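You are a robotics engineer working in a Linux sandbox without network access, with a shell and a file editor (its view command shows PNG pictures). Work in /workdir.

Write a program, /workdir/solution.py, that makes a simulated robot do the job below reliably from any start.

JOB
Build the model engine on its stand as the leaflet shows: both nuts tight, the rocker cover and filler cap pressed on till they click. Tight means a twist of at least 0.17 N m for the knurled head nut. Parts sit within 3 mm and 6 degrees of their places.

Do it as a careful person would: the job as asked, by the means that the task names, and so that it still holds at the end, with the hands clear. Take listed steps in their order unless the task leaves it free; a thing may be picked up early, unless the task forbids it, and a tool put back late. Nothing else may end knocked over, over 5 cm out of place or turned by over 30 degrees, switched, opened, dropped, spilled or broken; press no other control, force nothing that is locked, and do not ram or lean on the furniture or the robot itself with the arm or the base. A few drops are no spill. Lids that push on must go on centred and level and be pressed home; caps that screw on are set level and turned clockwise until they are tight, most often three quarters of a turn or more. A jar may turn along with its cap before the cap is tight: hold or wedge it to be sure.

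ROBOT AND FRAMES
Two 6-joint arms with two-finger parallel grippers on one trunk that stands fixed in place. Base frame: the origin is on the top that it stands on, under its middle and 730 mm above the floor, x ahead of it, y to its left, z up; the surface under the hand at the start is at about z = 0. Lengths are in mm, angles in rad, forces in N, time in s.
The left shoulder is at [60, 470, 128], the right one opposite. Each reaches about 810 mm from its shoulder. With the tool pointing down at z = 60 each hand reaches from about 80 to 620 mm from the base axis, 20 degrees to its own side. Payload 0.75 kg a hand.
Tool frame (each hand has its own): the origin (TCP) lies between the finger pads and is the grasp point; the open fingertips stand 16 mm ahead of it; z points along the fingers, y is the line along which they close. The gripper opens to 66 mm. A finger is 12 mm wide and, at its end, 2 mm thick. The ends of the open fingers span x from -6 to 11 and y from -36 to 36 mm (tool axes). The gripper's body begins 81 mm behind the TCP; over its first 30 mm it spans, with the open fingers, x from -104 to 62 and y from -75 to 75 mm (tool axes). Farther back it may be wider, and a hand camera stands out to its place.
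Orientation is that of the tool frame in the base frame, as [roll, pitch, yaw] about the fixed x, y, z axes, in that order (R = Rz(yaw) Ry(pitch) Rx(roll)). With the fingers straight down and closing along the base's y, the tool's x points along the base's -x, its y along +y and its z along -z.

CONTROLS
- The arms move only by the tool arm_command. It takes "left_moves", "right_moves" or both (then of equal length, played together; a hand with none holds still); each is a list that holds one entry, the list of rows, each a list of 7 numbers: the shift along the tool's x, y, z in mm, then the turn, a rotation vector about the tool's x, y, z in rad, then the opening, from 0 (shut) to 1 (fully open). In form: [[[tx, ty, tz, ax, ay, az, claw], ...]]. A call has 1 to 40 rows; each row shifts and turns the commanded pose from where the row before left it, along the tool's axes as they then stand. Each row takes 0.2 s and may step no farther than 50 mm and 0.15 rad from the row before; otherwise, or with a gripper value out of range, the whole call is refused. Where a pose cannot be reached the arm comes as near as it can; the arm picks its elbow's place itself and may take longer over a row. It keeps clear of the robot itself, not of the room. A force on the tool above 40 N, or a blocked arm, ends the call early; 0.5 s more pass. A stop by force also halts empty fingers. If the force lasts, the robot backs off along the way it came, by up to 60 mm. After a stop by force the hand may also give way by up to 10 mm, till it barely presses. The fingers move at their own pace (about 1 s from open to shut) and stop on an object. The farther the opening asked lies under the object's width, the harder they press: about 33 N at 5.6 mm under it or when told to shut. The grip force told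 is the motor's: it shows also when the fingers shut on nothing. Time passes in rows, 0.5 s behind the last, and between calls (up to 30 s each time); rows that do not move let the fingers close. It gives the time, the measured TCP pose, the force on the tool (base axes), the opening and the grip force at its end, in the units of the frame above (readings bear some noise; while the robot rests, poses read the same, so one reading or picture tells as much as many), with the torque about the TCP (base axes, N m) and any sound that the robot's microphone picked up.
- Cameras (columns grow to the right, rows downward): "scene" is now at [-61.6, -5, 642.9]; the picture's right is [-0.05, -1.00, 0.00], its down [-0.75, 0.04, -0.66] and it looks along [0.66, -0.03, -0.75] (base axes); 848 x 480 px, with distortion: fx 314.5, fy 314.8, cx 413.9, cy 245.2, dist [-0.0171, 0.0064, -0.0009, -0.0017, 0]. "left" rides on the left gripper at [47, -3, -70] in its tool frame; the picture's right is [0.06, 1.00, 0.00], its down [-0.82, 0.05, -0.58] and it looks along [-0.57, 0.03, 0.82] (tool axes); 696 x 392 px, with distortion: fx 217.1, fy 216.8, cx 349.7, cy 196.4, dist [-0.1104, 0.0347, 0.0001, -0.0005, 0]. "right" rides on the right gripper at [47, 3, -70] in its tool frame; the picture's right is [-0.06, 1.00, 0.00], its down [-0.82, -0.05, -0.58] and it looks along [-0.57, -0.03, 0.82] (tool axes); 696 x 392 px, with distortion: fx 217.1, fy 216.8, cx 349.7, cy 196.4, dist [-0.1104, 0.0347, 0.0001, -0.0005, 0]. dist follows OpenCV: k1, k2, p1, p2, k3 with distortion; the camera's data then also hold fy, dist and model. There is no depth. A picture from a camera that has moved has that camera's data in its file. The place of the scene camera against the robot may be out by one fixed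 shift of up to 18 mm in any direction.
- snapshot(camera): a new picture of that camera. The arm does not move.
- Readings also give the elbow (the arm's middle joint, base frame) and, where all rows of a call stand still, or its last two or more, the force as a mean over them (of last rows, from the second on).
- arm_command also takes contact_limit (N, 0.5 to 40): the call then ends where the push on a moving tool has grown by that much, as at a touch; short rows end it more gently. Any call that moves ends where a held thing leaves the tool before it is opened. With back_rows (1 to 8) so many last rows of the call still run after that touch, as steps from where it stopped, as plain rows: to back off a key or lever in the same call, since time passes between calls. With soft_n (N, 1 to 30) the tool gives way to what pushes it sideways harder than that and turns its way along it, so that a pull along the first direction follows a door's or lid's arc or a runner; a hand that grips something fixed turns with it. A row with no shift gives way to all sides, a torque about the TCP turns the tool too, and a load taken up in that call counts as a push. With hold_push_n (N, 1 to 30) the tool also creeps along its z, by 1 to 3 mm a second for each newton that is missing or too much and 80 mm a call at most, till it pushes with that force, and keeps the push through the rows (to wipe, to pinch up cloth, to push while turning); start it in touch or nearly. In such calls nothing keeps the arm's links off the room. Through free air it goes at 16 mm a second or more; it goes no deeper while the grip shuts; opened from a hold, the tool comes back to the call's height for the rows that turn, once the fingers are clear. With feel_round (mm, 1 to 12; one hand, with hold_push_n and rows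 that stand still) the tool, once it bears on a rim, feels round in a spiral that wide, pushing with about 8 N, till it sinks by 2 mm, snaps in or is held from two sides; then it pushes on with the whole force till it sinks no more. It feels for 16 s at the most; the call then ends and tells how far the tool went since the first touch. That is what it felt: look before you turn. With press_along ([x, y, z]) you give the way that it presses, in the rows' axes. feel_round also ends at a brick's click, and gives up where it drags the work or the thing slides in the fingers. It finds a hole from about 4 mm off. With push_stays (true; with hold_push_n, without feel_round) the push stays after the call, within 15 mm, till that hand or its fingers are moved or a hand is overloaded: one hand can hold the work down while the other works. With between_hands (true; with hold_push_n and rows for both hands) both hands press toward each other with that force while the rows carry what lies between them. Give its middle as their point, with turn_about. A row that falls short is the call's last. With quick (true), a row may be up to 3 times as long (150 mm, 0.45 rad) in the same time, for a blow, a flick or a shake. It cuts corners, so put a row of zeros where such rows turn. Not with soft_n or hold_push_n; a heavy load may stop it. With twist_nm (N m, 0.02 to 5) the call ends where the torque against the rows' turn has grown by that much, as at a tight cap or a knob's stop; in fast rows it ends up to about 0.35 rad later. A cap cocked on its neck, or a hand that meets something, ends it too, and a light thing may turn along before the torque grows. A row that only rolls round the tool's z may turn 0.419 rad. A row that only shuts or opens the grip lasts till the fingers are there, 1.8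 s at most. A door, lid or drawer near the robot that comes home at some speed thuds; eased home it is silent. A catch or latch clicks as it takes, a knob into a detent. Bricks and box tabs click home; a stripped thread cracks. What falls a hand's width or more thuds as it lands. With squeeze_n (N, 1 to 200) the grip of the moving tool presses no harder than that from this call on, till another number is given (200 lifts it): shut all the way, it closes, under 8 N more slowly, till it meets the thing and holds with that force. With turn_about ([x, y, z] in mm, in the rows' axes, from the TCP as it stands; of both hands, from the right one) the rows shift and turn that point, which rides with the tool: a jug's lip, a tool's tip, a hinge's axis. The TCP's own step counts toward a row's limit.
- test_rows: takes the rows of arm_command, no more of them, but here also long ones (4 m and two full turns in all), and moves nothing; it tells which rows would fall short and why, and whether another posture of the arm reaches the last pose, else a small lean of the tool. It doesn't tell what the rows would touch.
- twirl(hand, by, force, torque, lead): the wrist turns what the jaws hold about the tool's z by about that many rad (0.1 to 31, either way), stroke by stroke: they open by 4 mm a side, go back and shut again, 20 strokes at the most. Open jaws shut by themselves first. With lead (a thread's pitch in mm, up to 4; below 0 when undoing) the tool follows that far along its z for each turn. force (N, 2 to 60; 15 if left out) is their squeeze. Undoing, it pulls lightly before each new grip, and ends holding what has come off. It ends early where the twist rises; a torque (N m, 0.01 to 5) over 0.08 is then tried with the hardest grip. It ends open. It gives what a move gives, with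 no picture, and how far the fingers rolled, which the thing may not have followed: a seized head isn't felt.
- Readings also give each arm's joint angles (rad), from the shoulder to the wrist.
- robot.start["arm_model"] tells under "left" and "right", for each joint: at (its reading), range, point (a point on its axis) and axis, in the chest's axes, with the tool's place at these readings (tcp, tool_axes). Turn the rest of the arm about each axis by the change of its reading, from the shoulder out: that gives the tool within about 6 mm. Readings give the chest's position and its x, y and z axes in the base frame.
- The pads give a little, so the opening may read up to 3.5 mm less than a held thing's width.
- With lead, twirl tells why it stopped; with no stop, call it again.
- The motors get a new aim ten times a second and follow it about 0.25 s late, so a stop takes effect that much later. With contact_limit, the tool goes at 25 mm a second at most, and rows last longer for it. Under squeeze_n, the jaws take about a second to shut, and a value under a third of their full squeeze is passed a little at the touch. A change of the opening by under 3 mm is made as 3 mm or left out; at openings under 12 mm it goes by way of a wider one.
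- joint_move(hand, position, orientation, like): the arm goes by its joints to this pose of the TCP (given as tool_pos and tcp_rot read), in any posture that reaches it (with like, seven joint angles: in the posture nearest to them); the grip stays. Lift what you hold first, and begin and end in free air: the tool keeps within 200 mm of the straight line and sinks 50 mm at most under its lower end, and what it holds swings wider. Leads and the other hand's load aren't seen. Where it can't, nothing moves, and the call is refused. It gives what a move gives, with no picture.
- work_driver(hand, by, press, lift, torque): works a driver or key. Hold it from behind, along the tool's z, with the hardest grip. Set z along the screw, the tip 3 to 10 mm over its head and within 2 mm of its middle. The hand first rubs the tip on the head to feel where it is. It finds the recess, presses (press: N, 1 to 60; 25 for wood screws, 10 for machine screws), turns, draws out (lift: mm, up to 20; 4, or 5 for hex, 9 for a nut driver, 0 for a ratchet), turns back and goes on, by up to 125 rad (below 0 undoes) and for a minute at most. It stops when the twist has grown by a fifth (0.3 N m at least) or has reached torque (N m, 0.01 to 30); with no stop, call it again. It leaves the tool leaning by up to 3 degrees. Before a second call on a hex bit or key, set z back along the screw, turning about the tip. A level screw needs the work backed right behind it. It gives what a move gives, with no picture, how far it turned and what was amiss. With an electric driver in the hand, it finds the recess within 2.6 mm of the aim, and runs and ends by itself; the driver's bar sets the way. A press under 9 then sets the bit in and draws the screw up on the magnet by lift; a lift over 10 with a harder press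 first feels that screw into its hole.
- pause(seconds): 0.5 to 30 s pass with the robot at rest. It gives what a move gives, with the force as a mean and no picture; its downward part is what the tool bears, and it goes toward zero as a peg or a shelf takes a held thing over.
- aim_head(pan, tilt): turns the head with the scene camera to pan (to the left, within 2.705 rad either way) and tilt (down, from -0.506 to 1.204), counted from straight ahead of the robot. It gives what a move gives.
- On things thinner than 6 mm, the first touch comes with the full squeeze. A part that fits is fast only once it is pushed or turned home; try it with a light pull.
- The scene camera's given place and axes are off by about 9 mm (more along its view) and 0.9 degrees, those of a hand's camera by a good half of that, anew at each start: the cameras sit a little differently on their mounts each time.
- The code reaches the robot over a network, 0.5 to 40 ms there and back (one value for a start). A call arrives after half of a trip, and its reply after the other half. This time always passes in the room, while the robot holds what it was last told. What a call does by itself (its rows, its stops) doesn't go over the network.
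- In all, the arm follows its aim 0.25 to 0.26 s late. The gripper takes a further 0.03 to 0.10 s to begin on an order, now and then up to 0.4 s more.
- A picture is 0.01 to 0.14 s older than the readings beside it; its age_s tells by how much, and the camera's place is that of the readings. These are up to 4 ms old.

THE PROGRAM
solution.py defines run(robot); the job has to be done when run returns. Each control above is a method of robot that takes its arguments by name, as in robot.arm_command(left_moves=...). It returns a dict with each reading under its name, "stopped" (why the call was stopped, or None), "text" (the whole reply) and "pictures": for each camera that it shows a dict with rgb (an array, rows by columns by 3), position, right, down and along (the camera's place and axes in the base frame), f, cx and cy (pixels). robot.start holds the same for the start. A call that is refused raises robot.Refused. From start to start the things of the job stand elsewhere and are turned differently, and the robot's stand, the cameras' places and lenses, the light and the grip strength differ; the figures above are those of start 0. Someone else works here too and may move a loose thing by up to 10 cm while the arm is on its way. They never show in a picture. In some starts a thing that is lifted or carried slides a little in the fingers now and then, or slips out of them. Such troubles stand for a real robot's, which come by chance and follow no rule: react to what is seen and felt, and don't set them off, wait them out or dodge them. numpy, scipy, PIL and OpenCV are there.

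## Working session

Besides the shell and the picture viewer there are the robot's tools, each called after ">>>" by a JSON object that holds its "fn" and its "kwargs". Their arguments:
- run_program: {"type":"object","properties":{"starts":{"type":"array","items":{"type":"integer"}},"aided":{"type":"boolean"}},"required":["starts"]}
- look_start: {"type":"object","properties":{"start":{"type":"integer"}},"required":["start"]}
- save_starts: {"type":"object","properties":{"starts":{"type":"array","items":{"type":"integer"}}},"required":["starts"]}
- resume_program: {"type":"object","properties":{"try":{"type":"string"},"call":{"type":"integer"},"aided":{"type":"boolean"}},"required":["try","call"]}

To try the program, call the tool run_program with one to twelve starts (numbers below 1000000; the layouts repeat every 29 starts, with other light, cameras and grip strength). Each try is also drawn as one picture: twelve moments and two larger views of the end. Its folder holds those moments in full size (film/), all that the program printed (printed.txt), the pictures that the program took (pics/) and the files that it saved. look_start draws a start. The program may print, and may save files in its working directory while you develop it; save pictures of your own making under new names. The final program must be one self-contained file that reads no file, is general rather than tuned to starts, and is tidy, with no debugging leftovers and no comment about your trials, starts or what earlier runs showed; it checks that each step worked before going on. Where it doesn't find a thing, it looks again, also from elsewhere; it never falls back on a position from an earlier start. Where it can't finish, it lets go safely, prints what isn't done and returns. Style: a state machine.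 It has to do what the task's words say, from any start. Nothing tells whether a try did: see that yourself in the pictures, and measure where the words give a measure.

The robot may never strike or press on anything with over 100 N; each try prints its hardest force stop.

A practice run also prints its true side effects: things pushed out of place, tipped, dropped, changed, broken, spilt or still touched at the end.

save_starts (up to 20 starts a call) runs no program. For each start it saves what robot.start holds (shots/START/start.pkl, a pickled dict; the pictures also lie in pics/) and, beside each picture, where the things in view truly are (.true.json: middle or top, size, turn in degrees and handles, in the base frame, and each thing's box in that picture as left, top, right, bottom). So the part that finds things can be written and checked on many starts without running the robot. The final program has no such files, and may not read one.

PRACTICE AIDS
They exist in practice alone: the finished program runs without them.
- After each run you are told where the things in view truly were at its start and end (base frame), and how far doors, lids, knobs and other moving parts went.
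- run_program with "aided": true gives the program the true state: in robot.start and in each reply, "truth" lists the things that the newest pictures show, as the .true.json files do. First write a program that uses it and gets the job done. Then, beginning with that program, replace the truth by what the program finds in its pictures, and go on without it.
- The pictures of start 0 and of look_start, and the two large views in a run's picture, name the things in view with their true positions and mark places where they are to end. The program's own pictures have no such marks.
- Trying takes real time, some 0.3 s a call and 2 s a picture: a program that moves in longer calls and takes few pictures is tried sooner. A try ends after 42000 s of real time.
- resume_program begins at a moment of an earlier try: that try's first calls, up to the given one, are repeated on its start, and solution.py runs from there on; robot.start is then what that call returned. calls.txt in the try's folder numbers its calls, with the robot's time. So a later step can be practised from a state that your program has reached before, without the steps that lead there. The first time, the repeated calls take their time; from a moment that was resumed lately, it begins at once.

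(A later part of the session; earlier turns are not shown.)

```bash
cat /tmp/bash_jobs.1000/ad5e81839c28/stdout | head -150; cat /tmp/bash_jobs.1000/ad5e81839c28/stderr | tail; cat /tmp/bash_jobs.1000/ad5e81839c28/rc; ps aux | grep python | head; wc -l /workdir/src/*.py /workdir/dev/*.py
```

```text
agent     3732  0.0  0.0   4320  2652 ?        S    08:14   0:00 grep python
    98 /workdir/src/a_geometry.py
   127 /workdir/src/b_shape.py
   318 /workdir/src/c_kit.py
    51 /workdir/src/d_linkage.py
   152 /workdir/src/e_belief.py
   187 /workdir/src/f_picture.py
   128 /workdir/src/g_arm.py
   101 /workdir/src/h_world.py
   174 /workdir/src/i_finding.py
   117 /workdir/src/j_plan.py
    22 /workdir/dev/calib.py
    26 /workdir/dev/col.py
    50 /workdir/dev/g_fing.py
    40 /workdir/dev/g_parts.py
    22 /workdir/dev/g_round.py
    23 /workdir/dev/g_stand.py
    14 /workdir/dev/g_stand2.py
    91 /workdir/dev/geo.py
    40 /workdir/dev/harness.py
    30 /workdir/dev/kin.py
    62 /workdir/dev/lib.py
   138 /workdir/dev/mech.py
    18 /workdir/dev/ov.py
    15 /workdir/dev/plot.py
     8 /workdir/dev/runs.py
    46 /workdir/dev/t_est.py
    13 /workdir/dev/t_plan.py
    20 /workdir/dev/t_small.py
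    16 /workdir/dev/t_trim.py
    22 /workdir/dev/t_z.py
    15 /workdir/dev/tab.py
    16 /workdir/dev/x_col.py
    31 /workdir/dev/x_jit.py
    30 /workdir/dev/x_nut.py
  2261 totalcat: /tmp/bash_jobs.1000/ad5e81839c28/rc: No such file or directory
```

```bash
cd /workdir; cat src/a_geometry.py src/b_shape.py
```

```text
from dataclasses import dataclass
from functools import cached_property

import cv2
import numpy as np
from scipy.spatial.transform import Rotation

# ----------------------------------------------------------------------------
# Poses: 4 x 4 matrices, in mm
# ----------------------------------------------------------------------------

DEG = np.pi / 180
X, Y, Z = np.eye(3)
NIL = np.zeros(3)
DOWN = np.diag([-1.0, 1.0, -1.0])


def rot(vector):
    return cv2.Rodrigues(np.array(vector, float))[0]


def rotvec(matrix):
    return Rotation.from_matrix(matrix).as_rotvec()


def pose(place=NIL, axes=np.eye(3)):
    m = np.eye(4)
    m[:3, :3], m[:3, 3] = axes, place
    return m


def inverse(m):
    return pose(-m[:3, :3].T @ m[:3, 3], m[:3, :3].T)


def apply(m, points):
    return np.asarray(points, float) @ m[:3, :3].T + m[:3, 3]


def nudge(twist):
    """The pose for a shift and a rotation vector."""
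    return pose(twist[:3], rot(twist[3:]))


def twist_of(m):
    return np.r_[m[:3, 3], rotvec(m[:3, :3])]


def adjoint(m):
    """Carries a small twist from the inner frame of a pose to its outer frame."""
    a = np.zeros((6, 6))
    a[:3, :3] = a[3:, 3:] = m[:3, :3]
    a[:3, 3:] = np.cross(m[:3, 3], m[:3, :3].T).T
    return a


def length(v):
    return np.linalg.norm(v, axis=-1)


def unit(v):
    return v / (length(v)[..., None] + 1e-12)


def wrap(angle):
    return (angle + np.pi) % (2 * np.pi) - np.pi


def bearing(v):
    return np.arctan2(v[1], v[0])


def swing(a, b):
    """The shortest rotation vector that takes direction a to direction b."""
    axis = np.cross(a, b)
    return unit(axis) * np.arctan2(length(axis), np.dot(a, b))


def lattice(*levels):
    return np.stack(np.meshgrid(*levels, indexing='ij'), -1).reshape(-1, len(levels))


def ring(count):
    angles = np.arange(count) * 2 * np.pi / count
    return np.c_[np.cos(angles), np.sin(angles), np.zeros(count)]


def spin(angle):
    return pose(NIL, rot(angle * Z))


def blend(a, b, share):
    """The pose that far along the straight way from a to b."""
    return a @ nudge(share * twist_of(inverse(a) @ b))


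def tilt_of(m):
    return np.arccos(np.clip(m[2, 2], -1, 1))
from a_geometry import *
# ----------------------------------------------------------------------------
# Shapes: the edges by which a part is found in a picture, and its bulk
# ----------------------------------------------------------------------------

LIGHT, DARK, RED, YELLOW, BLUE, NOT_GREEN, ANY = range(7)
INKS = np.array([[.33, .33, .33], [-.33, -.33, -.33], [1, -1, 0], [.5, .5, -1], [-1, 0, 1], [.7, -.9, .7],
                 [.33, .33, .33]])
GREY, SCARLET, COPPER, BROWN, BRASS, NAVY = np.array(
    [[0, 0, 0], [24, -12, -12], [17, -3, -14], [8, -2, -6], [14, 7, -21], [-16, -3, 19]]) / 100


class Shape:
    """Edge points run anticlockwise round a face, which has more of their ink than what lies outside.

    A point counts where its face is turned to the camera and its back face is not.
    An edge with a radius is the outline of a rod or a rounded corner about that line.
    """

    def __init__(self):
        self.rows, self.paints = np.zeros((0, 15)), np.zeros((0, 9))
        self.boxes, self.drums = [], []

    def points(self, places, tangents, ink, face=NIL, back=NIL, radius=0.0):
        rows = np.zeros((len(places), 15))
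        rows[:, 0:3], rows[:, 3:6], rows[:, 6:9], rows[:, 9:12] = places, tangents, face, back
        rows[:, 12:] = radius, ink, len(self.rows)
        self.rows = np.vstack([self.rows, rows])

    def line(self, a, b, count, ink, **how):
        a, b = np.array(a, float), np.array(b, float)
        self.points(a + np.outer(np.linspace(0, 1, count + 2)[1:-1], b - a), unit(b - a), ink, **how)

    def circle(self, x, y, z, r, count, ink, which='top', radius=0.0):
        """A level circle: on a 'top' or 'under' face, the outline of a 'far' rim or a 'foot', or a 'band' round it."""
        out, sign = ring(count), 1 if which in ('top', 'far') else -1
        places, tangents = (x, y, z - sign * radius) + out * (r - radius), np.cross(Z, out)
        if which in ('top', 'under'):
            self.points(places, sign * tangents, ink, sign * Z)
        elif which == 'band':
            self.points(places, tangents, ink, out)
        else:
            self.points(places, sign * tangents, ink, sign * Z, out, radius)
            self.points(places, -sign * tangents, ink, out, sign * Z, radius)

    def patch(self, places, normals, tint):
        """Points of its surface that have a tint."""
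        self.paints = np.vstack([self.paints, np.hstack(np.broadcast_arrays(places, normals, tint))])

    def sleeve(self, heights, r, tint):
        for z in heights:
            self.patch(z * Z + r * ring(12), ring(12), tint)

    def rod(self, x, y, z0, z1, r, count, ink):
        self.line((x, y, z0), (x, y, z1), count, ink, radius=r)
        self.line((x, y, z1), (x, y, z0), count, ink, radius=r)

    def rectangle(self, x0, x1, y0, y1, z, counts, ink, which='top', radius=0.0):
        """A level rectangle, of the same three kinds as a circle."""
        z += radius if which == 'foot' else -radius
        x0, x1, y0, y1 = x0 + radius, x1 - radius, y0 + radius, y1 - radius
        corners = [(x0, y0, z), (x1, y0, z), (x1, y1, z), (x0, y1, z)]
        for i, out in enumerate((-Y, X, Y, -X)):
            a, b = corners[i], corners[(i + 1) % 4]
            if which == 'foot':
                self.line(a, b, counts[i % 2], ink, face=out, radius=radius)
            else:
                self.line(a, b, counts[i % 2], ink, face=Z, back=out if which == 'far' else NIL, radius=radius)

    def uprights(self, x0, x1, y0, y1, z0, z1, count, ink, radius=0.0):
        """The upright edges of a box, where they are its outline."""
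        x0, x1, y0, y1 = x0 + radius, x1 - radius, y0 + radius, y1 - radius
        sides = (-X, -Y, X, Y, -X)
        for i, (x, y) in enumerate([(x0, y0), (x1, y0), (x1, y1), (x0, y1)]):
            self.line((x, y, z0), (x, y, z1), count, ink, face=sides[i], back=sides[i + 1], radius=radius)
            self.line((x, y, z1), (x, y, z0), count, ink, face=sides[i + 1], back=sides[i], radius=radius)

    def box(self, x0, x1, y0, y1, z0, z1):
        self.boxes.append(np.array([[x0, y0, z0], [x1, y1, z1]], float))

    def drum(self, x, y, r, z0, z1):
        self.drums.append((x, y, r, z0, z1))

    def pieces(self):
        """The corners of each convex piece of its bulk."""
        return ([lattice(*box.T) for box in self.boxes]
                + [np.vstack([(x, y, z) + r * ring(16) for z in (z0, z1)]) for x, y, r, z0, z1 in self.drums])

    @cached_property
    def corners(self):
        return np.vstack(self.pieces())

    def filling(self, spacing):
        """Points throughout its bulk."""
        points = [lattice(*(np.linspace(a, b, int((b - a) / spacing) + 2) for a, b in box.T)) for box in self.boxes]
        for corners in self.pieces()[len(self.boxes):]:
            middle = corners.mean(0)
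            points += [corners, middle + (corners - middle) * (0.5, 0.5, 1), middle + (corners - middle) * (1, 1, 0.3)]
        return np.vstack(points)

    def edges(self, eye):
        """The edge points as seen from the eye, and which of them are turned to it."""
        places, tangents, radius = self.rows[:, 0:3], self.rows[:, 3:6], self.rows[:, 12:13]
        view = eye - places
        across = view - tangents * (view * tangents).sum(1)[:, None]
        sine = np.minimum(radius / length(across)[:, None], 1)
        out = unit(np.cross(tangents, across)) * np.sqrt(1 - sine ** 2) + unit(across) * sine
        face, back = ((unit(view) * self.rows[:, i:i + 3]).sum(1) for i in (6, 9))
        shown = ((face > 0.05) | ~self.rows[:, 6:9].any(1)) & (back <= 0.05) & (length(across) > 0.2 * length(view))
        return places + radius * out, shown

    def hides(self, points, eye, grow):
        """Which points lie behind or in this shape's bulk, grown by a margin."""
        ray = eye - points
        ray[np.abs(ray) < 1e-9] = 1e-9
        hidden = np.zeros(len(points), bool)
        for low, high in self.boxes:
            t0, t1 = (low - grow - points) / ray, (high + grow - points) / ray
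            hidden |= np.maximum(np.minimum(t0, t1).max(1), 0) < np.minimum(np.maximum(t0, t1).min(1), 1)
        for x, y, r, z0, z1 in self.drums:
            off = points[:, :2] - (x, y)
            a, b = (ray[:, :2] ** 2).sum(1), (off * ray[:, :2]).sum(1)
            root = np.sqrt(np.maximum(b * b - a * ((off * off).sum(1) - (r + grow) ** 2), 0))
            t0, t1 = (z0 - grow - points[:, 2]) / ray[:, 2], (z1 + grow - points[:, 2]) / ray[:, 2]
            enter = np.maximum(np.maximum((-b - root) / a, np.minimum(t0, t1)), 0)
            hidden |= enter < np.minimum(np.minimum((root - b) / a, np.maximum(t0, t1)), 1)
        return hidden
```

```bash
cd /workdir; cat src/c_kit.py src/d_linkage.py
```

```text
from b_shape import *
# ----------------------------------------------------------------------------
# The kit. Each part's origin is the middle of its underside; the stand's lies
# under the middle of the engine, with x away from the radiator.
# ----------------------------------------------------------------------------

BOARD_TOP = 9.0
BOARD_HALF = np.array([160.0, 380.0])
STUDS = (-56.0, 56.0)
BORES = (-37.5, -12.5, 12.5, 37.5)
PLATE = (-65, 65, -26, 26)
BASE_TOP, DECK_TOP, BLOCK_TOP, GASKET_TOP, HEAD_TOP, COVER_TOP, STUD_TOP = 16.0, 44.0, 86.0, 87.5, 107.5, 124.5, 121.0


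def board_shape():
    s = Shape()
    s.rectangle(-160, 160, -380, 380, BOARD_TOP, (50, 110), NOT_GREEN)
    return s


def fixtures_shape():
    """What else stands on and behind the board: the radiator's holder, a peg, the leaning leaflet, clutter."""
    s = Shape()
    s.box(52, 128, 314, 346, 0, 21)
    s.drum(38, -333, 5, 0, 23)
    for z in range(0, 240, 15):
        s.box(197 + 0.24 * z, 400, -235, 235, 0, z + 15)
    s.box(235, 400, -700, 700, 0, 150)
    return s


def robot_shape():
    """The feet of the arms and of the camera's mast, in the base frame."""
    s = Shape()
    for y in (-465, 470):
        s.drum(40, y, 122, 0, 25)
        s.drum(50, y, 75, 0, 170)
    s.drum(0, 0, 55, 0, 30)
    s.drum(-5, 0, 42, 0, 250)
    return s


def stand_shape():
    s = Shape()
    base = (-111.8, 95.8, -57.7, 57.7)
    s.box(*base, 4, BASE_TOP)
    s.rectangle(*base, BASE_TOP, (40, 22), RED, 'far', 1.5)
    s.rectangle(*base, 4, (40, 22), DARK, 'foot', 1.5)
    s.box(-109, -85, -33, 33, BASE_TOP, 26.2)
    s.rectangle(-109, -85, -33, 33, 26.2, (8, 22), LIGHT)
    s.rectangle(-104.4, -89.6, -28.3, 28.3, 26.2, (6, 20), DARK)
    s.drum(-52, -42, 13.6, BASE_TOP, 26.4)
    s.circle(-52, -42, 26.4, 13.6, 28, LIGHT)
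    s.circle(-52, -42, 26.4, 10.0, 24, DARK)
    s.box(-66, 66, -26, 26, 40, DECK_TOP)
    s.box(-58, 58, -21, 21, BASE_TOP, DECK_TOP)
    for side in (-1, 1):
        s.line((-60, 25.8 * side, DECK_TOP), (60, 25.8 * side, DECK_TOP), 16, ANY)
        for x in (-22, 40):
            s.rectangle(x - 5.7, x + 5.7, *sorted((31.6 * side, 18 * side)), 25.6, (4, 5), LIGHT)
    for x in STUDS:
        s.drum(x, 0, 2.8, DECK_TOP, STUD_TOP)
        s.rod(x, 0, DECK_TOP, 120, 2.75, 20, ANY)
    s.box(66, 78, -27, 27, 18, 72)
    s.box(78, 92, -21, 21, 24, 66)
    s.box(-72, -66, -16, 16, 24, 82)
    s.box(-82, -77, -23, 23, 42, 86)
    return s


def block_shape():
    s = Shape()
    s.box(*PLATE, 0, 42)
    s.rectangle(*PLATE, 42, (36, 16), RED)
    s.rectangle(*PLATE, 0.2, (30, 14), RED, 'foot')
    s.uprights(*PLATE, 0, 42, 12, RED)
    for x in BORES:
        s.circle(x, 0, 42, 10.3, 24, DARK)
    for x in STUDS:
        s.circle(x, 0, 42, 3.5, 12, DARK)
    s.patch(lattice((-50, -25, 0, 25, 50), (-19, 19), [42]), Z, SCARLET)
    for side in (-1, 1):
        s.patch(lattice((-50, -25, 0, 25, 50), [26 * side], (8, 34)), side * Y, SCARLET)
    return s


def gasket_shape():
    s = Shape()
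    s.box(*PLATE, -0.5, 1.5)
    s.rectangle(*PLATE, 1.5, (36, 16), RED, 'far')
    s.rectangle(*PLATE, 0.5, (36, 16), RED, 'foot')
    for x in BORES:
        s.circle(x, 0, 1.5, 10.25, 24, ANY)
    for x in STUDS:
        s.circle(x, 0, 1.5, 3.45, 12, ANY)
    s.patch(lattice((-50, -25, 0, 25, 50), (-19, 19), [1.5]), Z, COPPER)
    return s


def head_shape():
    s = Shape()
    s.box(*PLATE, 0, 20)
    s.rectangle(*PLATE, 20, (36, 16), LIGHT)
    s.uprights(*PLATE, 0, 20, 5, ANY)
    s.rectangle(*PLATE, 0, (20, 10), ANY, 'foot')
    for x in STUDS:
        s.circle(x, 0, 20, 3.55, 14, DARK)
    rail = (-33.4, 33.4, -11.4, 11.4)
    s.box(*rail, 19, 27)
    s.rectangle(*rail, 27, (24, 10), DARK, 'far')
    s.rectangle(*rail, 20, (24, 10), DARK, 'foot')
    s.drum(0, 44, 9.4, 8, 28)
    s.drum(0, 44, 5.3, 27, 38)
    s.rod(0, 44, 13, 28, 9.4, 8, YELLOW)
    s.rod(0, 44, 29, 38, 5.3, 4, YELLOW)
    s.circle(0, 44, 28, 9.4, 18, YELLOW, 'far')
    s.circle(0, 44, 38, 5.3, 16, ANY)
    s.box(-24, 24, 26, 40, 8, 15)
    s.drum(28, -38.5, 7.7, 3, 15.5)
    s.drum(28, -38.5, 4, 14, 27)
    s.rod(28, -38.5, 3, 15.5, 7.7, 5, RED)
    s.circle(28, -38.5, 15.5, 7.7, 18, RED, 'far')
    s.circle(28, -38.5, 27, 4, 14, ANY)
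    s.box(-31, 31, -43, -26, 4, 12)
    s.patch(lattice((-45, 0, 45), (-19, 19), [20]), Z, GREY)
    s.patch((0, 44, 28) + 7 * ring(6), Z, BRASS)
    return s


def cover_shape():
    s = Shape()
    body = (-39, 39, -17, 17)
    s.box(*body, 0, 17)
    s.rectangle(*body, 17, (30, 14), RED, 'far', 1.5)
    s.rectangle(*body, 0, (30, 14), RED, 'foot', 1.5)
    s.uprights(*body, 1, 16, 5, RED, 1.5)
    s.drum(0, 0, 4.3, 16, 23)
    s.circle(0, 0, 22.6, 4.3, 16, ANY, 'far')
    s.circle(0, 0, 17, 4.3, 16, ANY, 'band')
    s.rod(0, 0, 17, 22.6, 4.3, 3, ANY)
    s.patch(lattice((-36, -8, 8, 36), (-14, 14), [17]), Z, SCARLET)
    return s


def radiator_shape():
    s = Shape()
    tank, core = (-6.7, 6.7, -28, 28), (-6.1, 6.1, -27.1, 27.1)
    s.box(*tank, 73.5, 86.5)
    s.drum(0, 0, 4, 85, 90)
    s.rectangle(*tank, 86.5, (6, 22), YELLOW, 'far', 2)
    s.rectangle(*tank, 73.5, (6, 22), YELLOW, 'foot', 2)
    s.uprights(*tank, 74.5, 85.5, 4, YELLOW, 2)
    s.box(*core, 0, 75)
    s.uprights(*core, 13, 73.5, 16, ANY)
    s.rectangle(*core, 12, (4, 16), BLUE, 'foot')
    s.box(*tank, 1, 11)
    s.rectangle(*tank, 0, (4, 16), YELLOW, 'foot', 2)
    s.patch(lattice([0], (-22, -11, 11, 22), [86.5]), Z, BRASS)
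    return s


def piston_shape():
    s = Shape()
    s.drum(0, 0, 10, 0, 23.6)
    s.circle(0, 0, 23.4, 5.46, 24, RED)
    s.circle(0, 0, 24, 9.9, 28, ANY, 'far', 1.0)
    s.circle(0, 0, 21.4, 9.9, 24, LIGHT, 'band')
    s.rod(0, 0, 1, 23, 9.9, 8, ANY)
    s.circle(0, 0, 0, 9.9, 16, ANY, 'foot', 1.0)
    s.circle(0, 0, 16.5, 9.9, 24, DARK, 'band')
    s.patch(24 * Z + 2.5 * ring(8), Z, BROWN)
    s.sleeve((5, 12), 10, GREY)
    return s


def filter_shape():
    s = Shape()
    s.drum(0, 0, 9.8, 0, 31)
    s.drum(0, 0, 7, 29, 34)
    s.circle(0, 0, 33.7, 9.6, 28, BLUE, 'far', 3.5)
    s.rod(0, 0, 1, 18, 9.6, 8, BLUE)
    s.rod(0, 0, 24.3, 30, 9.6, 4, BLUE)
    s.circle(0, 0, 24.3, 9.7, 24, DARK, 'band')
    s.circle(0, 0, 18.1, 10, 24, LIGHT, 'band')
    s.circle(0, 0, 0.3, 9.6, 24, BLUE, 'foot', 1.0)
    s.patch(34 * Z + 3 * ring(4), Z, NAVY)
    s.sleeve((4, 13, 28), 9.7, NAVY)
    return s


def nut_shape():
    s = Shape()
    s.drum(0, 0, 11.4, 4, 14)
    s.drum(0, 0, 6.5, 0, 6)
    s.circle(0, 0, 14, 11.2, 32, YELLOW, 'far', 0.5)
    s.circle(0, 0, 14, 3.2, 16, DARK)
    s.rod(0, 0, 5, 13, 11.3, 4, YELLOW)
    s.circle(0, 0, 4, 11.2, 28, YELLOW, 'foot', 0.5)
    s.circle(0, 0, 0, 3.2, 16, DARK, 'under')
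    s.circle(0, 0, 0, 6.5, 16, ANY, 'band')
    s.patch(14 * Z + 8 * ring(6), Z, BRASS)
    s.patch(4 * Z + 9 * ring(6), -Z, BRASS)
    s.sleeve([9], 11.3, BRASS)
    return s


def cap_shape():
    s = Shape()
    s.drum(0, 0, 8.4, 0, 13.5)
    s.circle(0, 0, 14, 8.2, 28, YELLOW, 'far', 1.5)
    s.rod(0, 0, 2, 12, 8.3, 6, YELLOW)
    s.circle(0, 0, 1.2, 8.3, 28, YELLOW, 'foot', 0.5)
    s.patch(14 * Z + np.vstack([0 * ring(4), 4 * ring(4)]), Z, BRASS)
    s.sleeve([7], 8.3, BRASS)
    return s


def stack_shape():
    s = Shape()
    s.drum(0, 0, 7.5, 0, 22)
    s.drum(0, 0, 9, 20, 45)
    s.drum(0, 0, 5.5, 43, 60)
    s.circle(0, 0, 60, 4.1, 18, DARK)
    s.circle(0, 0, 60, 5.55, 18, ANY, 'far')
    s.rod(0, 0, 50, 60, 5.55, 4, ANY)
    s.rod(0, 0, 21, 45, 8.9, 10, ANY)
    s.circle(0, 0, 45, 9, 24, ANY)
    s.rod(0, 0, 0, 16, 7.45, 6, ANY)
    s.circle(0, 0, 0, 7.45, 14, ANY, 'foot')
    s.sleeve((8, 28, 38, 55), 5.5, GREY)
    return s


def cleaner_shape():
    s = Shape()
    s.drum(0, 0, 20.2, 0, 15)
    s.drum(0, 0, 12, 13, 17)
    s.circle(0, 0, 14.7, 21, 48, ANY, 'far', 1.0)
    s.circle(0, 0, 13.4, 21, 48, LIGHT, 'band')
    s.circle(0, 0, 0, 20.2, 36, DARK, 'foot')
    s.rod(0, 0, 0, 12, 20.2, 4, DARK)
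    s.patch(16 * Z + 15 * ring(10), Z, GREY)
    s.sleeve([6], 20, GREY)
    return s


TIP, WIDEST = 16.5, 66.0
FINGER_TIP = np.array([[8.5, 0.3, 17.1], [-1.5, 0.0, 16.2]])
FINGER_ROOT = np.array([[18.6, 25.5, -36.5], [-25.4, 6.7, -49.2]])
FINGER_WINDOW = np.array([[5.3, 4.9, -20.9], [9.5, 6.9, -43.0], [21.8, 7.2, -55.8], [2.8, 6.9, -55.9]])


def fingers_shape(width):
    """The outlines of both fingers in the tool frame, as their own camera sees them."""
    s = Shape()
    for a, b, count in ((FINGER_ROOT[0], FINGER_TIP[0], 24), (*FINGER_TIP, 6), (FINGER_TIP[1], FINGER_ROOT[1], 24),
                        (*FINGER_WINDOW[:2], 8), (*FINGER_WINDOW[2:], 8)):
        a, b = a + Y * width / 2, b + Y * width / 2
        s.line(a, b, count, DARK)
        s.line(b * (1, -1, 1), a * (1, -1, 1), count, DARK)
    return s


def finger_points(width, side, back=0.0):
    """Points over one finger, which widens and thickens from its tip; back widens it away from the camera."""
    depth, across, through = lattice(np.r_[0:20:4, 20:64:7, 95], np.linspace(0, 1, 5), np.linspace(0, 1, 3)).T
    low, high = np.maximum(-1.5 - back - 0.365 * depth, -27), np.interp(depth, (0, 53, 66), (8.5, 18.6, 28))
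    inner, outer = 0.1 * depth, np.interp(depth, (0, 54), (2, 26))
    return np.c_[low + (high - low) * across, side * (width / 2 + inner + (outer - inner) * through), TIP - depth]


def palm_shape():
    """The gripper behind its fingers: rail, camera, bracket and wrist."""
    s = Shape()
    s.box(-38, 30, -77, 77, -102, -78)
    s.box(30, 62, -13, 13, -90, -66)
    s.box(-106, -38, -24, 24, -138, -95)
    s.box(-36, 36, -36, 36, -225, -102)
    return s


@dataclass(eq=False)
class Kind:
    """What there is to know of one sort of part, in the order of the leaflet."""
    name: str
    shape: Shape
    height: float
    ways: int           # in how many turns about z it looks the same
    grips: tuple        # each: turn about z, width, and x, z of the pinch
    lowest: float       # how far down its side the fingertips may reach
    host: str           # what it goes onto
    seats: tuple        # its places there
    depth: float        # how far it slides in

    @property
    def size(self):
        return length(self.shape.corners[:, :2]).max()


ROUND = 24
KINDS = [
    Kind('radiator', radiator_shape(), 90, 2, ((0, 56, 0, 79),), 74, 'stand', ((-97, 0, BASE_TOP),), 10.3),
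    Kind('oil filter', filter_shape(), 34, ROUND, ((0, 20, 0, 25),), 20, 'stand', ((-52, -42, BASE_TOP),), 10.6),
    Kind('block', block_shape(), 42, 2, ((0, 52, 0, 31),), 21, 'stand', ((0, 0, DECK_TOP),), STUD_TOP - DECK_TOP),
    Kind('piston', piston_shape(), 24, ROUND, ((0, 20, 0, 16),), 11, 'block', tuple((x, 0, 10) for x in BORES), 32),
    Kind('gasket', gasket_shape(), 1.5, 2, ((0, 52, 0, 0.7),), -5, 'stand', ((0, 0, BLOCK_TOP),), STUD_TOP - BLOCK_TOP),
    Kind('head', head_shape(), 27, 1, ((0, 23, 0, 24),), 20.5, 'stand', ((0, 0, GASKET_TOP),), STUD_TOP - GASKET_TOP),
    Kind('nut', nut_shape(), 14, ROUND, ((0, 23, 0, 8),), 3, 'stand', tuple((x, 0, HEAD_TOP) for x in STUDS),
         STUD_TOP - HEAD_TOP),
    Kind('rocker cover', cover_shape(), 17, 2, ((0, 34, 0, 9),), 3, 'head', ((0, 0, 20),), 7),
    Kind('filler cap', cap_shape(), 14, ROUND, ((0, 17, 0, 7),), 3, 'rocker cover', ((0, 0, 17),), 6),
    Kind('exhaust stack', stack_shape(), 60, ROUND, ((0, 18, 0, 33),), 25, 'head', ((28, -38.5, 15.5),), 11.5),
    Kind('air cleaner', cleaner_shape(), 18, ROUND, ((0, 42, 0, 8),), 3, 'head', ((0, 44, 28),), 10),
]
KIND = {kind.name: kind for kind in KINDS}
STAND = Kind('stand', stand_shape(), STUD_TOP, 1, (), 0, '', (), 0)
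BOARD = Kind('board', board_shape(), BOARD_TOP, 2, (), 0, '', (), 0)
PALM, FIXTURES, ROBOT = palm_shape(), fixtures_shape(), robot_shape()
from c_kit import *
# ----------------------------------------------------------------------------
# Arm kinematics
# ----------------------------------------------------------------------------

FLANGE = rot(-90 * DEG * Y) @ DOWN


class Linkage:
    """Waist, shoulder, elbow and a roll-pitch-roll wrist; all angles are zero with the arm straight up."""

    def __init__(self, model, chest):
        points = np.array(model['point']) + chest
        self.shoulder = points[1]
        self.links = length(np.diff([points[1], points[3], points[5], model['tcp'] + chest], axis=0))

    def chain(self, q):
        """The tool's pose, and a point on each joint's axis with that axis."""
        waist = rot(q[0] * Z)
        fore = waist @ rot((q[1] + q[2] - np.pi / 2) * Y)
        rolled = fore @ rot(q[3] * X)
        hand = rolled @ rot(q[4] * Y) @ rot(q[5] * X)
        elbow = self.shoulder + self.links[0] * waist @ (np.sin(q[1]), 0, np.cos(q[1]))
        wrist = elbow + self.links[1] * fore[:, 0]
        tool = pose(wrist + self.links[2] * hand[:, 0], hand @ FLANGE)
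        return (tool, np.array([self.shoulder, self.shoulder, elbow, wrist, wrist, wrist]),
                np.array([Z, waist[:, 1], waist[:, 1], fore[:, 0], rolled[:, 1], hand[:, 0]]))

    def tool(self, q):
        return self.chain(q)[0]

    def jacobian(self, q):
        """The tool's twist in its own frame for a turn of each joint."""
        tool, points, axes = self.chain(q)
        return np.hstack([np.cross(axes, tool[:3, 3] - points) @ tool[:3, :3], axes @ tool[:3, :3]]).T

    def levers(self, q):
        """The hand's lever for gravity about each joint, in units of the forearm's length."""
        tool, points, axes = self.chain(q)
        return (np.cross(apply(tool, -110 * Z) - points, -Z) * axes).sum(1) / self.links[1]

    def angles(self, tool):
        """The joint angles for a pose; the elbow is straight where it is out of reach."""
        upper, fore, hand = self.links
        wrist = apply(tool, -hand * Z) - self.shoulder
        elbow = np.arccos(np.clip((wrist @ wrist - upper ** 2 - fore ** 2) / (2 * upper * fore), -1, 1))
        shoulder = (np.arctan2(length(wrist[:2]), wrist[2])
                    - np.arctan2(fore * np.sin(elbow), upper + fore * np.cos(elbow)))
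        m = (rot(bearing(wrist) * Z) @ rot((shoulder + elbow - np.pi / 2) * Y)).T @ tool[:3, :3] @ FLANGE.T
        return np.array([bearing(wrist), shoulder, elbow, np.arctan2(m[1, 0], -m[2, 0]),
                         np.arccos(np.clip(m[0, 0], -1, 1)), np.arctan2(m[0, 1], m[0, 2])])
```

```bash
cd /workdir; cat src/e_belief.py src/f_picture.py
```

```text
from d_linkage import *
# ----------------------------------------------------------------------------
# Belief: one Kalman filter over the arms' errors, the cameras' mounts and the parts
# ----------------------------------------------------------------------------

STATES = 180


def spread(shift, turn):
    """Standard deviations of a twist from mm and degrees, each one number or three."""
    return np.r_[np.broadcast_to(shift, 3), np.broadcast_to(turn, 3) * DEG]


class Belief:
    def __init__(self):
        self.cover = np.zeros((STATES, STATES))
        self.members = []

    def enrol(self, member, count):
        first = self.members[-1].slots.stop if self.members else 0
        self.members.append(member)
        return slice(first, first + count)

    def forget(self, slots, sigma):
        self.cover[slots] = self.cover[:, slots] = 0
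        self.cover[slots, slots] = np.diag(np.square(sigma))

    def between(self, outer, inner):
        """The pose of one frame in another, and its twist for a change of each state."""
        (a, da), (b, db) = outer.locate(), inner.locate()
        relative = inverse(a) @ b
        return relative, db - adjoint(inverse(relative)) @ da

    def doubt(self, outer, inner):
        slope = self.between(outer, inner)[1]
        return slope @ self.cover @ slope.T

    def update(self, slope, weight, pull):
        """Takes in a measurement of slope @ state, given as its weight and weight @ innovation."""
        gain = self.cover @ slope.T @ np.linalg.inv(np.eye(len(pull)) + weight @ slope @ self.cover @ slope.T)
        change = gain @ pull
        self.cover -= gain @ weight @ (slope @ self.cover)
        self.cover = (self.cover + self.cover.T) / 2
        for member in self.members:
            member.correct(change[member.slots])


class Ground:
    world = np.eye(4)

    def locate(self):
        return self.world, np.zeros((6, STATES))

    def relax(self):
        pass


GROUND = Ground()


class Frame:
    """An uncertain pose that rides on another frame."""

    def __init__(self, belief, parent=GROUND, local=np.eye(4), sigma=np.zeros(6)):
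        self.belief, self.slots = belief, belief.enrol(self, 6)
        self.put(parent, local, sigma)

    def put(self, parent, local, sigma):
        self.parent, self.local = parent, local
        self.belief.forget(self.slots, sigma)

    def correct(self, change):
        self.local = self.local @ nudge(change)

    @property
    def world(self):
        return self.parent.world @ self.local

    def locate(self):
        outer, slope = self.parent.locate()
        slope = adjoint(inverse(self.local)) @ slope
        slope[:, self.slots] += np.eye(6)
        return outer @ self.local, slope

    def hand_to(self, parent):
        self.local, slope = self.belief.between(parent, self)
        self.parent = parent
        carry = np.eye(STATES)
        carry[self.slots] = slope
        self.belief.cover = carry @ self.belief.cover @ carry.T

    def loosen(self, sigma, about=np.eye(4)):
        """Allows for a move since it was last seen, along and about the axes of a pose in its own frame."""
        root = adjoint(about) * sigma
        self.belief.cover[self.slots, self.slots] += root @ root.T

    def pin(self, outer, relative, sigma, about=np.eye(4)):
        """Takes in that it stands at a pose in another frame, to within sigma."""
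        now, slope = self.belief.between(outer, self)
        weight = np.diag(1 / np.square(sigma))
        self.belief.update(adjoint(inverse(about)) @ slope, weight,
                           weight @ twist_of(inverse(now @ about) @ relative @ about))


class TrueTool:
    """Where the fingers really are: the motors' angles plus fixed offsets, sag under gravity and play."""

    OFFSET = np.array([1.2, 1.2, 1.5, 2.5, 2.5, 2.5]) * DEG
    SAG = np.array([0, 0.3, 0.4, 1.0, 1.0, 0]) * DEG
    PLAY = np.array([0.05, 0.05, 0.07, 0.2, 0.2, 0.12]) * DEG

    def __init__(self, belief, linkage):
        self.belief, self.linkage = belief, linkage
        self.base = Frame(belief, sigma=spread(0.7, 0.1))
        self.slots = belief.enrol(self, 18)
        self.errors, self.motors = np.zeros((3, 6)), np.zeros(6)
        belief.forget(self.slots, np.r_[self.OFFSET, self.SAG, self.PLAY])

    def correct(self, change):
        self.errors += change.reshape(3, 6)

    def moved_to(self, motors):
        if np.abs(motors - self.motors).max() > 1e-6:
            self.motors, self.errors[2] = motors, 0
            self.belief.forget(slice(self.slots.stop - 6, self.slots.stop), self.PLAY)

    def relax(self):
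        """Lets the errors be learnt afresh to some degree."""
        self.belief.cover[self.slots, self.slots] += np.diag(np.r_[0.1 * self.OFFSET, 0.1 * self.SAG, self.PLAY] ** 2)

    def error_at(self, q):
        return self.errors[0] + self.errors[1] * self.linkage.levers(q) + self.errors[2]

    def world_at(self, motors):
        return self.base.world @ self.linkage.tool(motors + self.error_at(motors))

    @property
    def world(self):
        return self.world_at(self.motors)

    def locate(self):
        q = self.motors + self.error_at(self.motors)
        tool, jacobian = self.linkage.tool(q), self.linkage.jacobian(q)
        base, slope = self.base.locate()
        slope = adjoint(inverse(tool)) @ slope
        slope[:, self.slots] = np.hstack([jacobian, jacobian * self.linkage.levers(self.motors), jacobian])
        return base @ tool, slope

    def motors_for(self, world):
        """The motor angles that truly put the tool at a pose."""
        q = self.linkage.angles(inverse(self.base.world) @ world)
        return q - self.error_at(q - self.errors[0])
from e_belief import *
# ----------------------------------------------------------------------------
# Pictures, and fitting a shape to one
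# ----------------------------------------------------------------------------


def sample(image, pixels, how=cv2.INTER_LINEAR):
    return cv2.remap(image, np.asarray(pixels, np.float32), None, how, borderMode=cv2.BORDER_REPLICATE)


def contrast(change, inks):
    """How strongly a change of colour goes the way of each ink."""
    return np.where(inks == ANY, 0.8 * np.sqrt(np.einsum('...c,...c', change, change)),
                    1.7 * np.einsum('...c,...c', change, INKS[inks].astype(np.float32)))


class Picture:
    def __init__(self, data):
        self.rgb = cv2.GaussianBlur(np.asarray(data['rgb'], np.float32), (0, 0), 0.6)
        self.focal = np.array([data['f'], data.get('fy', data['f'])])
        self.middle = np.array([data['cx'], data['cy']])
        self.dist = np.array(data.get('dist', np.zeros(5)), float)
        self.size = np.array(self.rgb.shape[1::-1])
        self.blocked = np.zeros(self.rgb.shape[:2], np.uint8)
        self.slopes = {}

    def project(self, points):
        x, y = (np.clip(points[..., i] / np.maximum(points[..., 2], 1e-3), -4, 4) for i in (0, 1))
        k1, k2, p1, p2, k3 = self.dist
        r = x * x + y * y
        radial = 1 + r * (k1 + r * (k2 + r * k3))
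        return np.stack([x * radial + 2 * p1 * x * y + p2 * (r + 2 * x * x),
                         y * radial + 2 * p2 * x * y + p1 * (r + 2 * y * y)], -1) * self.focal + self.middle

    def rays(self, pixels):
        flat = (np.reshape(pixels, (-1, 1, 2)) - self.middle) / self.focal
        flat = cv2.undistortPointsIter(flat, np.eye(3), self.dist, None, None, (cv2.TERM_CRITERIA_COUNT, 30, 0))
        return np.c_[flat[:, 0], np.ones(len(flat))]

    def shows(self, points):
        """Which points of the camera's frame are in the picture and not behind the robot."""
        pixels = self.project(points)
        inside = (points[..., 2] > 10) & (pixels > 4).all(-1) & (pixels < self.size - 5).all(-1)
        column, row = pixels[inside].round().astype(int).T
        inside[inside] = self.blocked[row, column] == 0
        return inside

    def paint(self, mask, corners, grow=0):
        """Marks where a convex piece shows."""
        corners = corners[corners[:, 2] > 1]
        if len(corners) > 2:
            hull = cv2.convexHull((8 * np.clip(self.project(corners), -3000, 3000)).round().astype(np.int32))
            cv2.fillConvexPoly(mask, hull, 1, shift=3)
            if grow:
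                cv2.polylines(mask, [hull], True, 1, 2 * grow, shift=3)

    def slope(self, blur):
        if blur not in self.slopes:
            soft = cv2.GaussianBlur(np.sqrt(self.rgb), (0, 0), blur)
            self.slopes[blur] = [cv2.Sobel(soft, -1, 1 - i, i, scale=np.hypot(blur, 1) / 8) for i in (0, 1)]
        return self.slopes[blur]

    def edge_offsets(self, pixels, normals, inks, reach):
        """How far along each normal the likeliest edge lies, and how clear it is (0 to 1)."""
        steps = np.arange(-2 * np.ceil(reach + 1), 2 * np.ceil(reach + 1) + 1) / 2
        track = pixels[:, None] + normals[:, None] * steps[:, None]
        aside = normals[:, None, ::-1] * (1, -1)
        colour = sum(sample(self.rgb, track + k * aside, cv2.INTER_CUBIC) for k in (-1, 0, 1)) / 3
        fall = np.maximum(contrast(colour[:, :-2] - colour[:, 2:], inks[:, None]), 0)
        before, at, after = fall[:, :-2], fall[:, 1:-1], fall[:, 2:]
        merit = np.sqrt(at) * np.exp(-0.5 * (steps[2:-2] / reach) ** 2) * ((at > before) & (at >= after))
        best = np.arange(len(pixels)), merit.argmax(1)
        between = (before - after)[best] / np.minimum((before - 2 * at + after)[best], -1e-6) / 4
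        clear = np.clip((at[best] - 3) / (3 + 0.07 * colour.mean((1, 2))), 0, 1) * (merit[best] > 0)
        return steps[2:-2][best[1]] + np.clip(between, -0.5, 0.5), clear


class Outline:
    """A shape's visible edge points in a picture, and how they move with a twist of the shape."""

    def __init__(self, picture, shape, relative, others):
        eye = inverse(relative)[:3, 3]
        points, shown = shape.edges(eye)
        shown &= picture.shows(apply(relative, points))
        shown[shown] = ~shape.hides(points[shown] + unit(eye - points[shown]), eye, -0.7)
        for other, placed, grow in others:
            into = inverse(placed)
            shown[shown] = ~other.hides(apply(into @ relative, points[shown] + 2 * unit(eye - points[shown])),
                                        into[:3, 3], grow)
        self.picture, self.points, self.rows = picture, points[shown], shape.rows[shown]
        self.inks = self.rows[:, 13].astype(int)
        self.place(relative)

    def place(self, relative):
        seen = apply(relative, self.points)
        self.pixels = self.picture.project(seen)
        shift = (self.picture.project(seen + 0.01 * relative[:3, :3].T[:, None]) - self.pixels).transpose(1, 2, 0) * 100
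        self.motion = np.concatenate([shift, np.cross(self.points[:, None], shift)], 2)
        self.normals = unit(np.einsum('nij,nj->ni', shift, self.rows[:, 3:6]))[:, ::-1] * (-1, 1)
        self.scale = self.picture.focal[0] / length(seen)

    def scores(self, pixels, pick, blur):
        """How well the picked points lie on edges of their kind, for many sets of pixels."""
        gx, gy = (sample(g, pixels) for g in self.picture.slope(blur))
        nx, ny = self.normals[pick].astype(np.float32).T[..., None]
        askew = gx * ny - gy * nx
        along = contrast(-gx * nx - gy * ny, self.inks[pick]) - 0.7 * np.sqrt(np.einsum('...c,...c', askew, askew))
        return np.clip(along / 0.8, 0, 1).mean(1)


def widened(doubt):
    return 1.5 * doubt + np.diag(spread(0.6, 0.4) ** 2)


class Fit:
    """A shape drawn onto the edges of a picture from a first guess, and held back by a prior."""

    FEWEST = 14

    def __init__(self, picture, shape, prior, doubt, guess, others, reaches):
        self.relative, self.share, self.count, self.surprise = guess, 0.0, 0, 0.0
        stiffness = np.linalg.inv(widened(doubt))
        for turn, reach in enumerate(reaches):
            if turn % 2 == 0:
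                self.outline = outline = Outline(picture, shape, self.relative, others)
                self.count = len(outline.points)
                if self.count < self.FEWEST:
                    return
                edge = np.unique(outline.rows[:, 14], return_inverse=True)[1]
                noise = 0.3 ** 2 + np.bincount(edge)[edge] / 3 * (0.2 ** 2 + (0.1 * outline.scale) ** 2)
            outline.place(self.relative)
            offsets, clear = picture.edge_offsets(outline.pixels, outline.normals, outline.inks, reach)
            slope = np.einsum('ni,nij->nj', outline.normals, outline.motion)
            drift, step = twist_of(inverse(prior) @ self.relative), np.zeros(6)
            for tolerance in reach * np.array([1.0, 0.6, 0.5]):
                trust = clear / (1 + ((offsets - slope @ step) / tolerance) ** 2) ** 2 / noise
                self.weight, pull = slope.T @ (slope * trust[:, None]), slope.T @ (trust * offsets)
                step = np.linalg.solve(self.weight + stiffness, pull - stiffness @ drift)
            self.relative = self.relative @ nudge(step)
        self.shift = twist_of(inverse(prior) @ self.relative)
        self.pull = (self.weight + stiffness) @ self.shift
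        self.hits = clear * np.exp(-0.5 * ((offsets - slope @ step) / (0.55 + 0.1 * outline.scale)) ** 2)
        self.share = self.hits.mean()
        self.allow_for_flaws()
        change = np.linalg.solve(np.eye(6) + self.weight @ doubt, self.pull)
        self.surprise = np.sqrt(max(change @ doubt @ change, 0))

    def allow_for_flaws(self):
        """No shape is exact, so its pose is trusted only so far, and less where few of its edges agree."""
        middle = self.outline.points.mean(0)
        size = np.sqrt(((self.outline.points - middle) ** 2).sum(1).mean())
        slip = (0.05 + 0.1 / self.outline.scale.mean()) / max(self.share, 0.1)
        view = inverse(self.relative)[:3, 3] - middle
        root = adjoint(pose(middle)) @ np.c_[np.diag([1, 1, 1] + [2 / size] * 3), np.r_[0.7 * view / size, NIL]] * slip
        damping = np.linalg.inv(np.eye(6) + self.weight @ root @ root.T)
        self.weight, self.pull = damping @ self.weight, damping @ self.pull


def best_fit(picture, shape, prior, doubt, others):
    """Tries a grid of poses over all that the prior allows, and refines the best few."""
    outline = Outline(picture, shape, prior, others)
    count = len(outline.points)
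    if count < Fit.FEWEST:
        return Fit(picture, shape, prior, doubt, prior, others, (1.5,))
    sizes, axes = np.linalg.eigh(widened(doubt))
    root = axes * np.sqrt(np.maximum(sizes, 0))
    _, sway, modes = np.linalg.svd(outline.motion.reshape(-1, 6) @ root / np.sqrt(count), full_matrices=False)
    if sway[0] < 1.3:
        return Fit(picture, shape, prior, doubt, prior, others, (3, 2, 1.5))
    step = 1.5
    while np.prod(2 * np.round(2.7 * sway / step) + 1) > 6000:
        step *= 1.15
    levels = [np.arange(-n, n + 1) * step for n in np.round(2.7 * sway / step)]
    grid = lattice(*levels)
    grid = grid[length(grid / (sway + 1e-9)) < 3.4]
    twists = grid / (sway + 1e-9) @ modes @ root.T
    pick = np.unique(np.linspace(0, count - 1, 110).astype(int))
    moved = outline.points[pick] @ Rotation.from_rotvec(twists[:, 3:]).as_matrix().transpose(0, 2, 1)
    scores = outline.scores(picture.project(apply(prior, moved + twists[:, None, :3])), pick, max(1, round(step / 2.5)))
    scores -= 0.003 * length(grid / (sway + 1e-9)) ** 2
    fits, top = [], scores.max()
    while not fits or (len(fits) < 3 and scores.max() > max(0.75 * top, 0)):
        best = scores.argmax()
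        fits.append(Fit(picture, shape, prior, doubt, prior @ nudge(twists[best]), others,
                        (step + 2, step + 1, 3, 2, 1.5)))
        scores[length(grid - grid[best]) < 2.1 * step] = -1
    return max(fits, key=lambda fit: fit.share * min(1, fit.count / (0.7 * count)) - 0.003 * fit.surprise ** 2)
```

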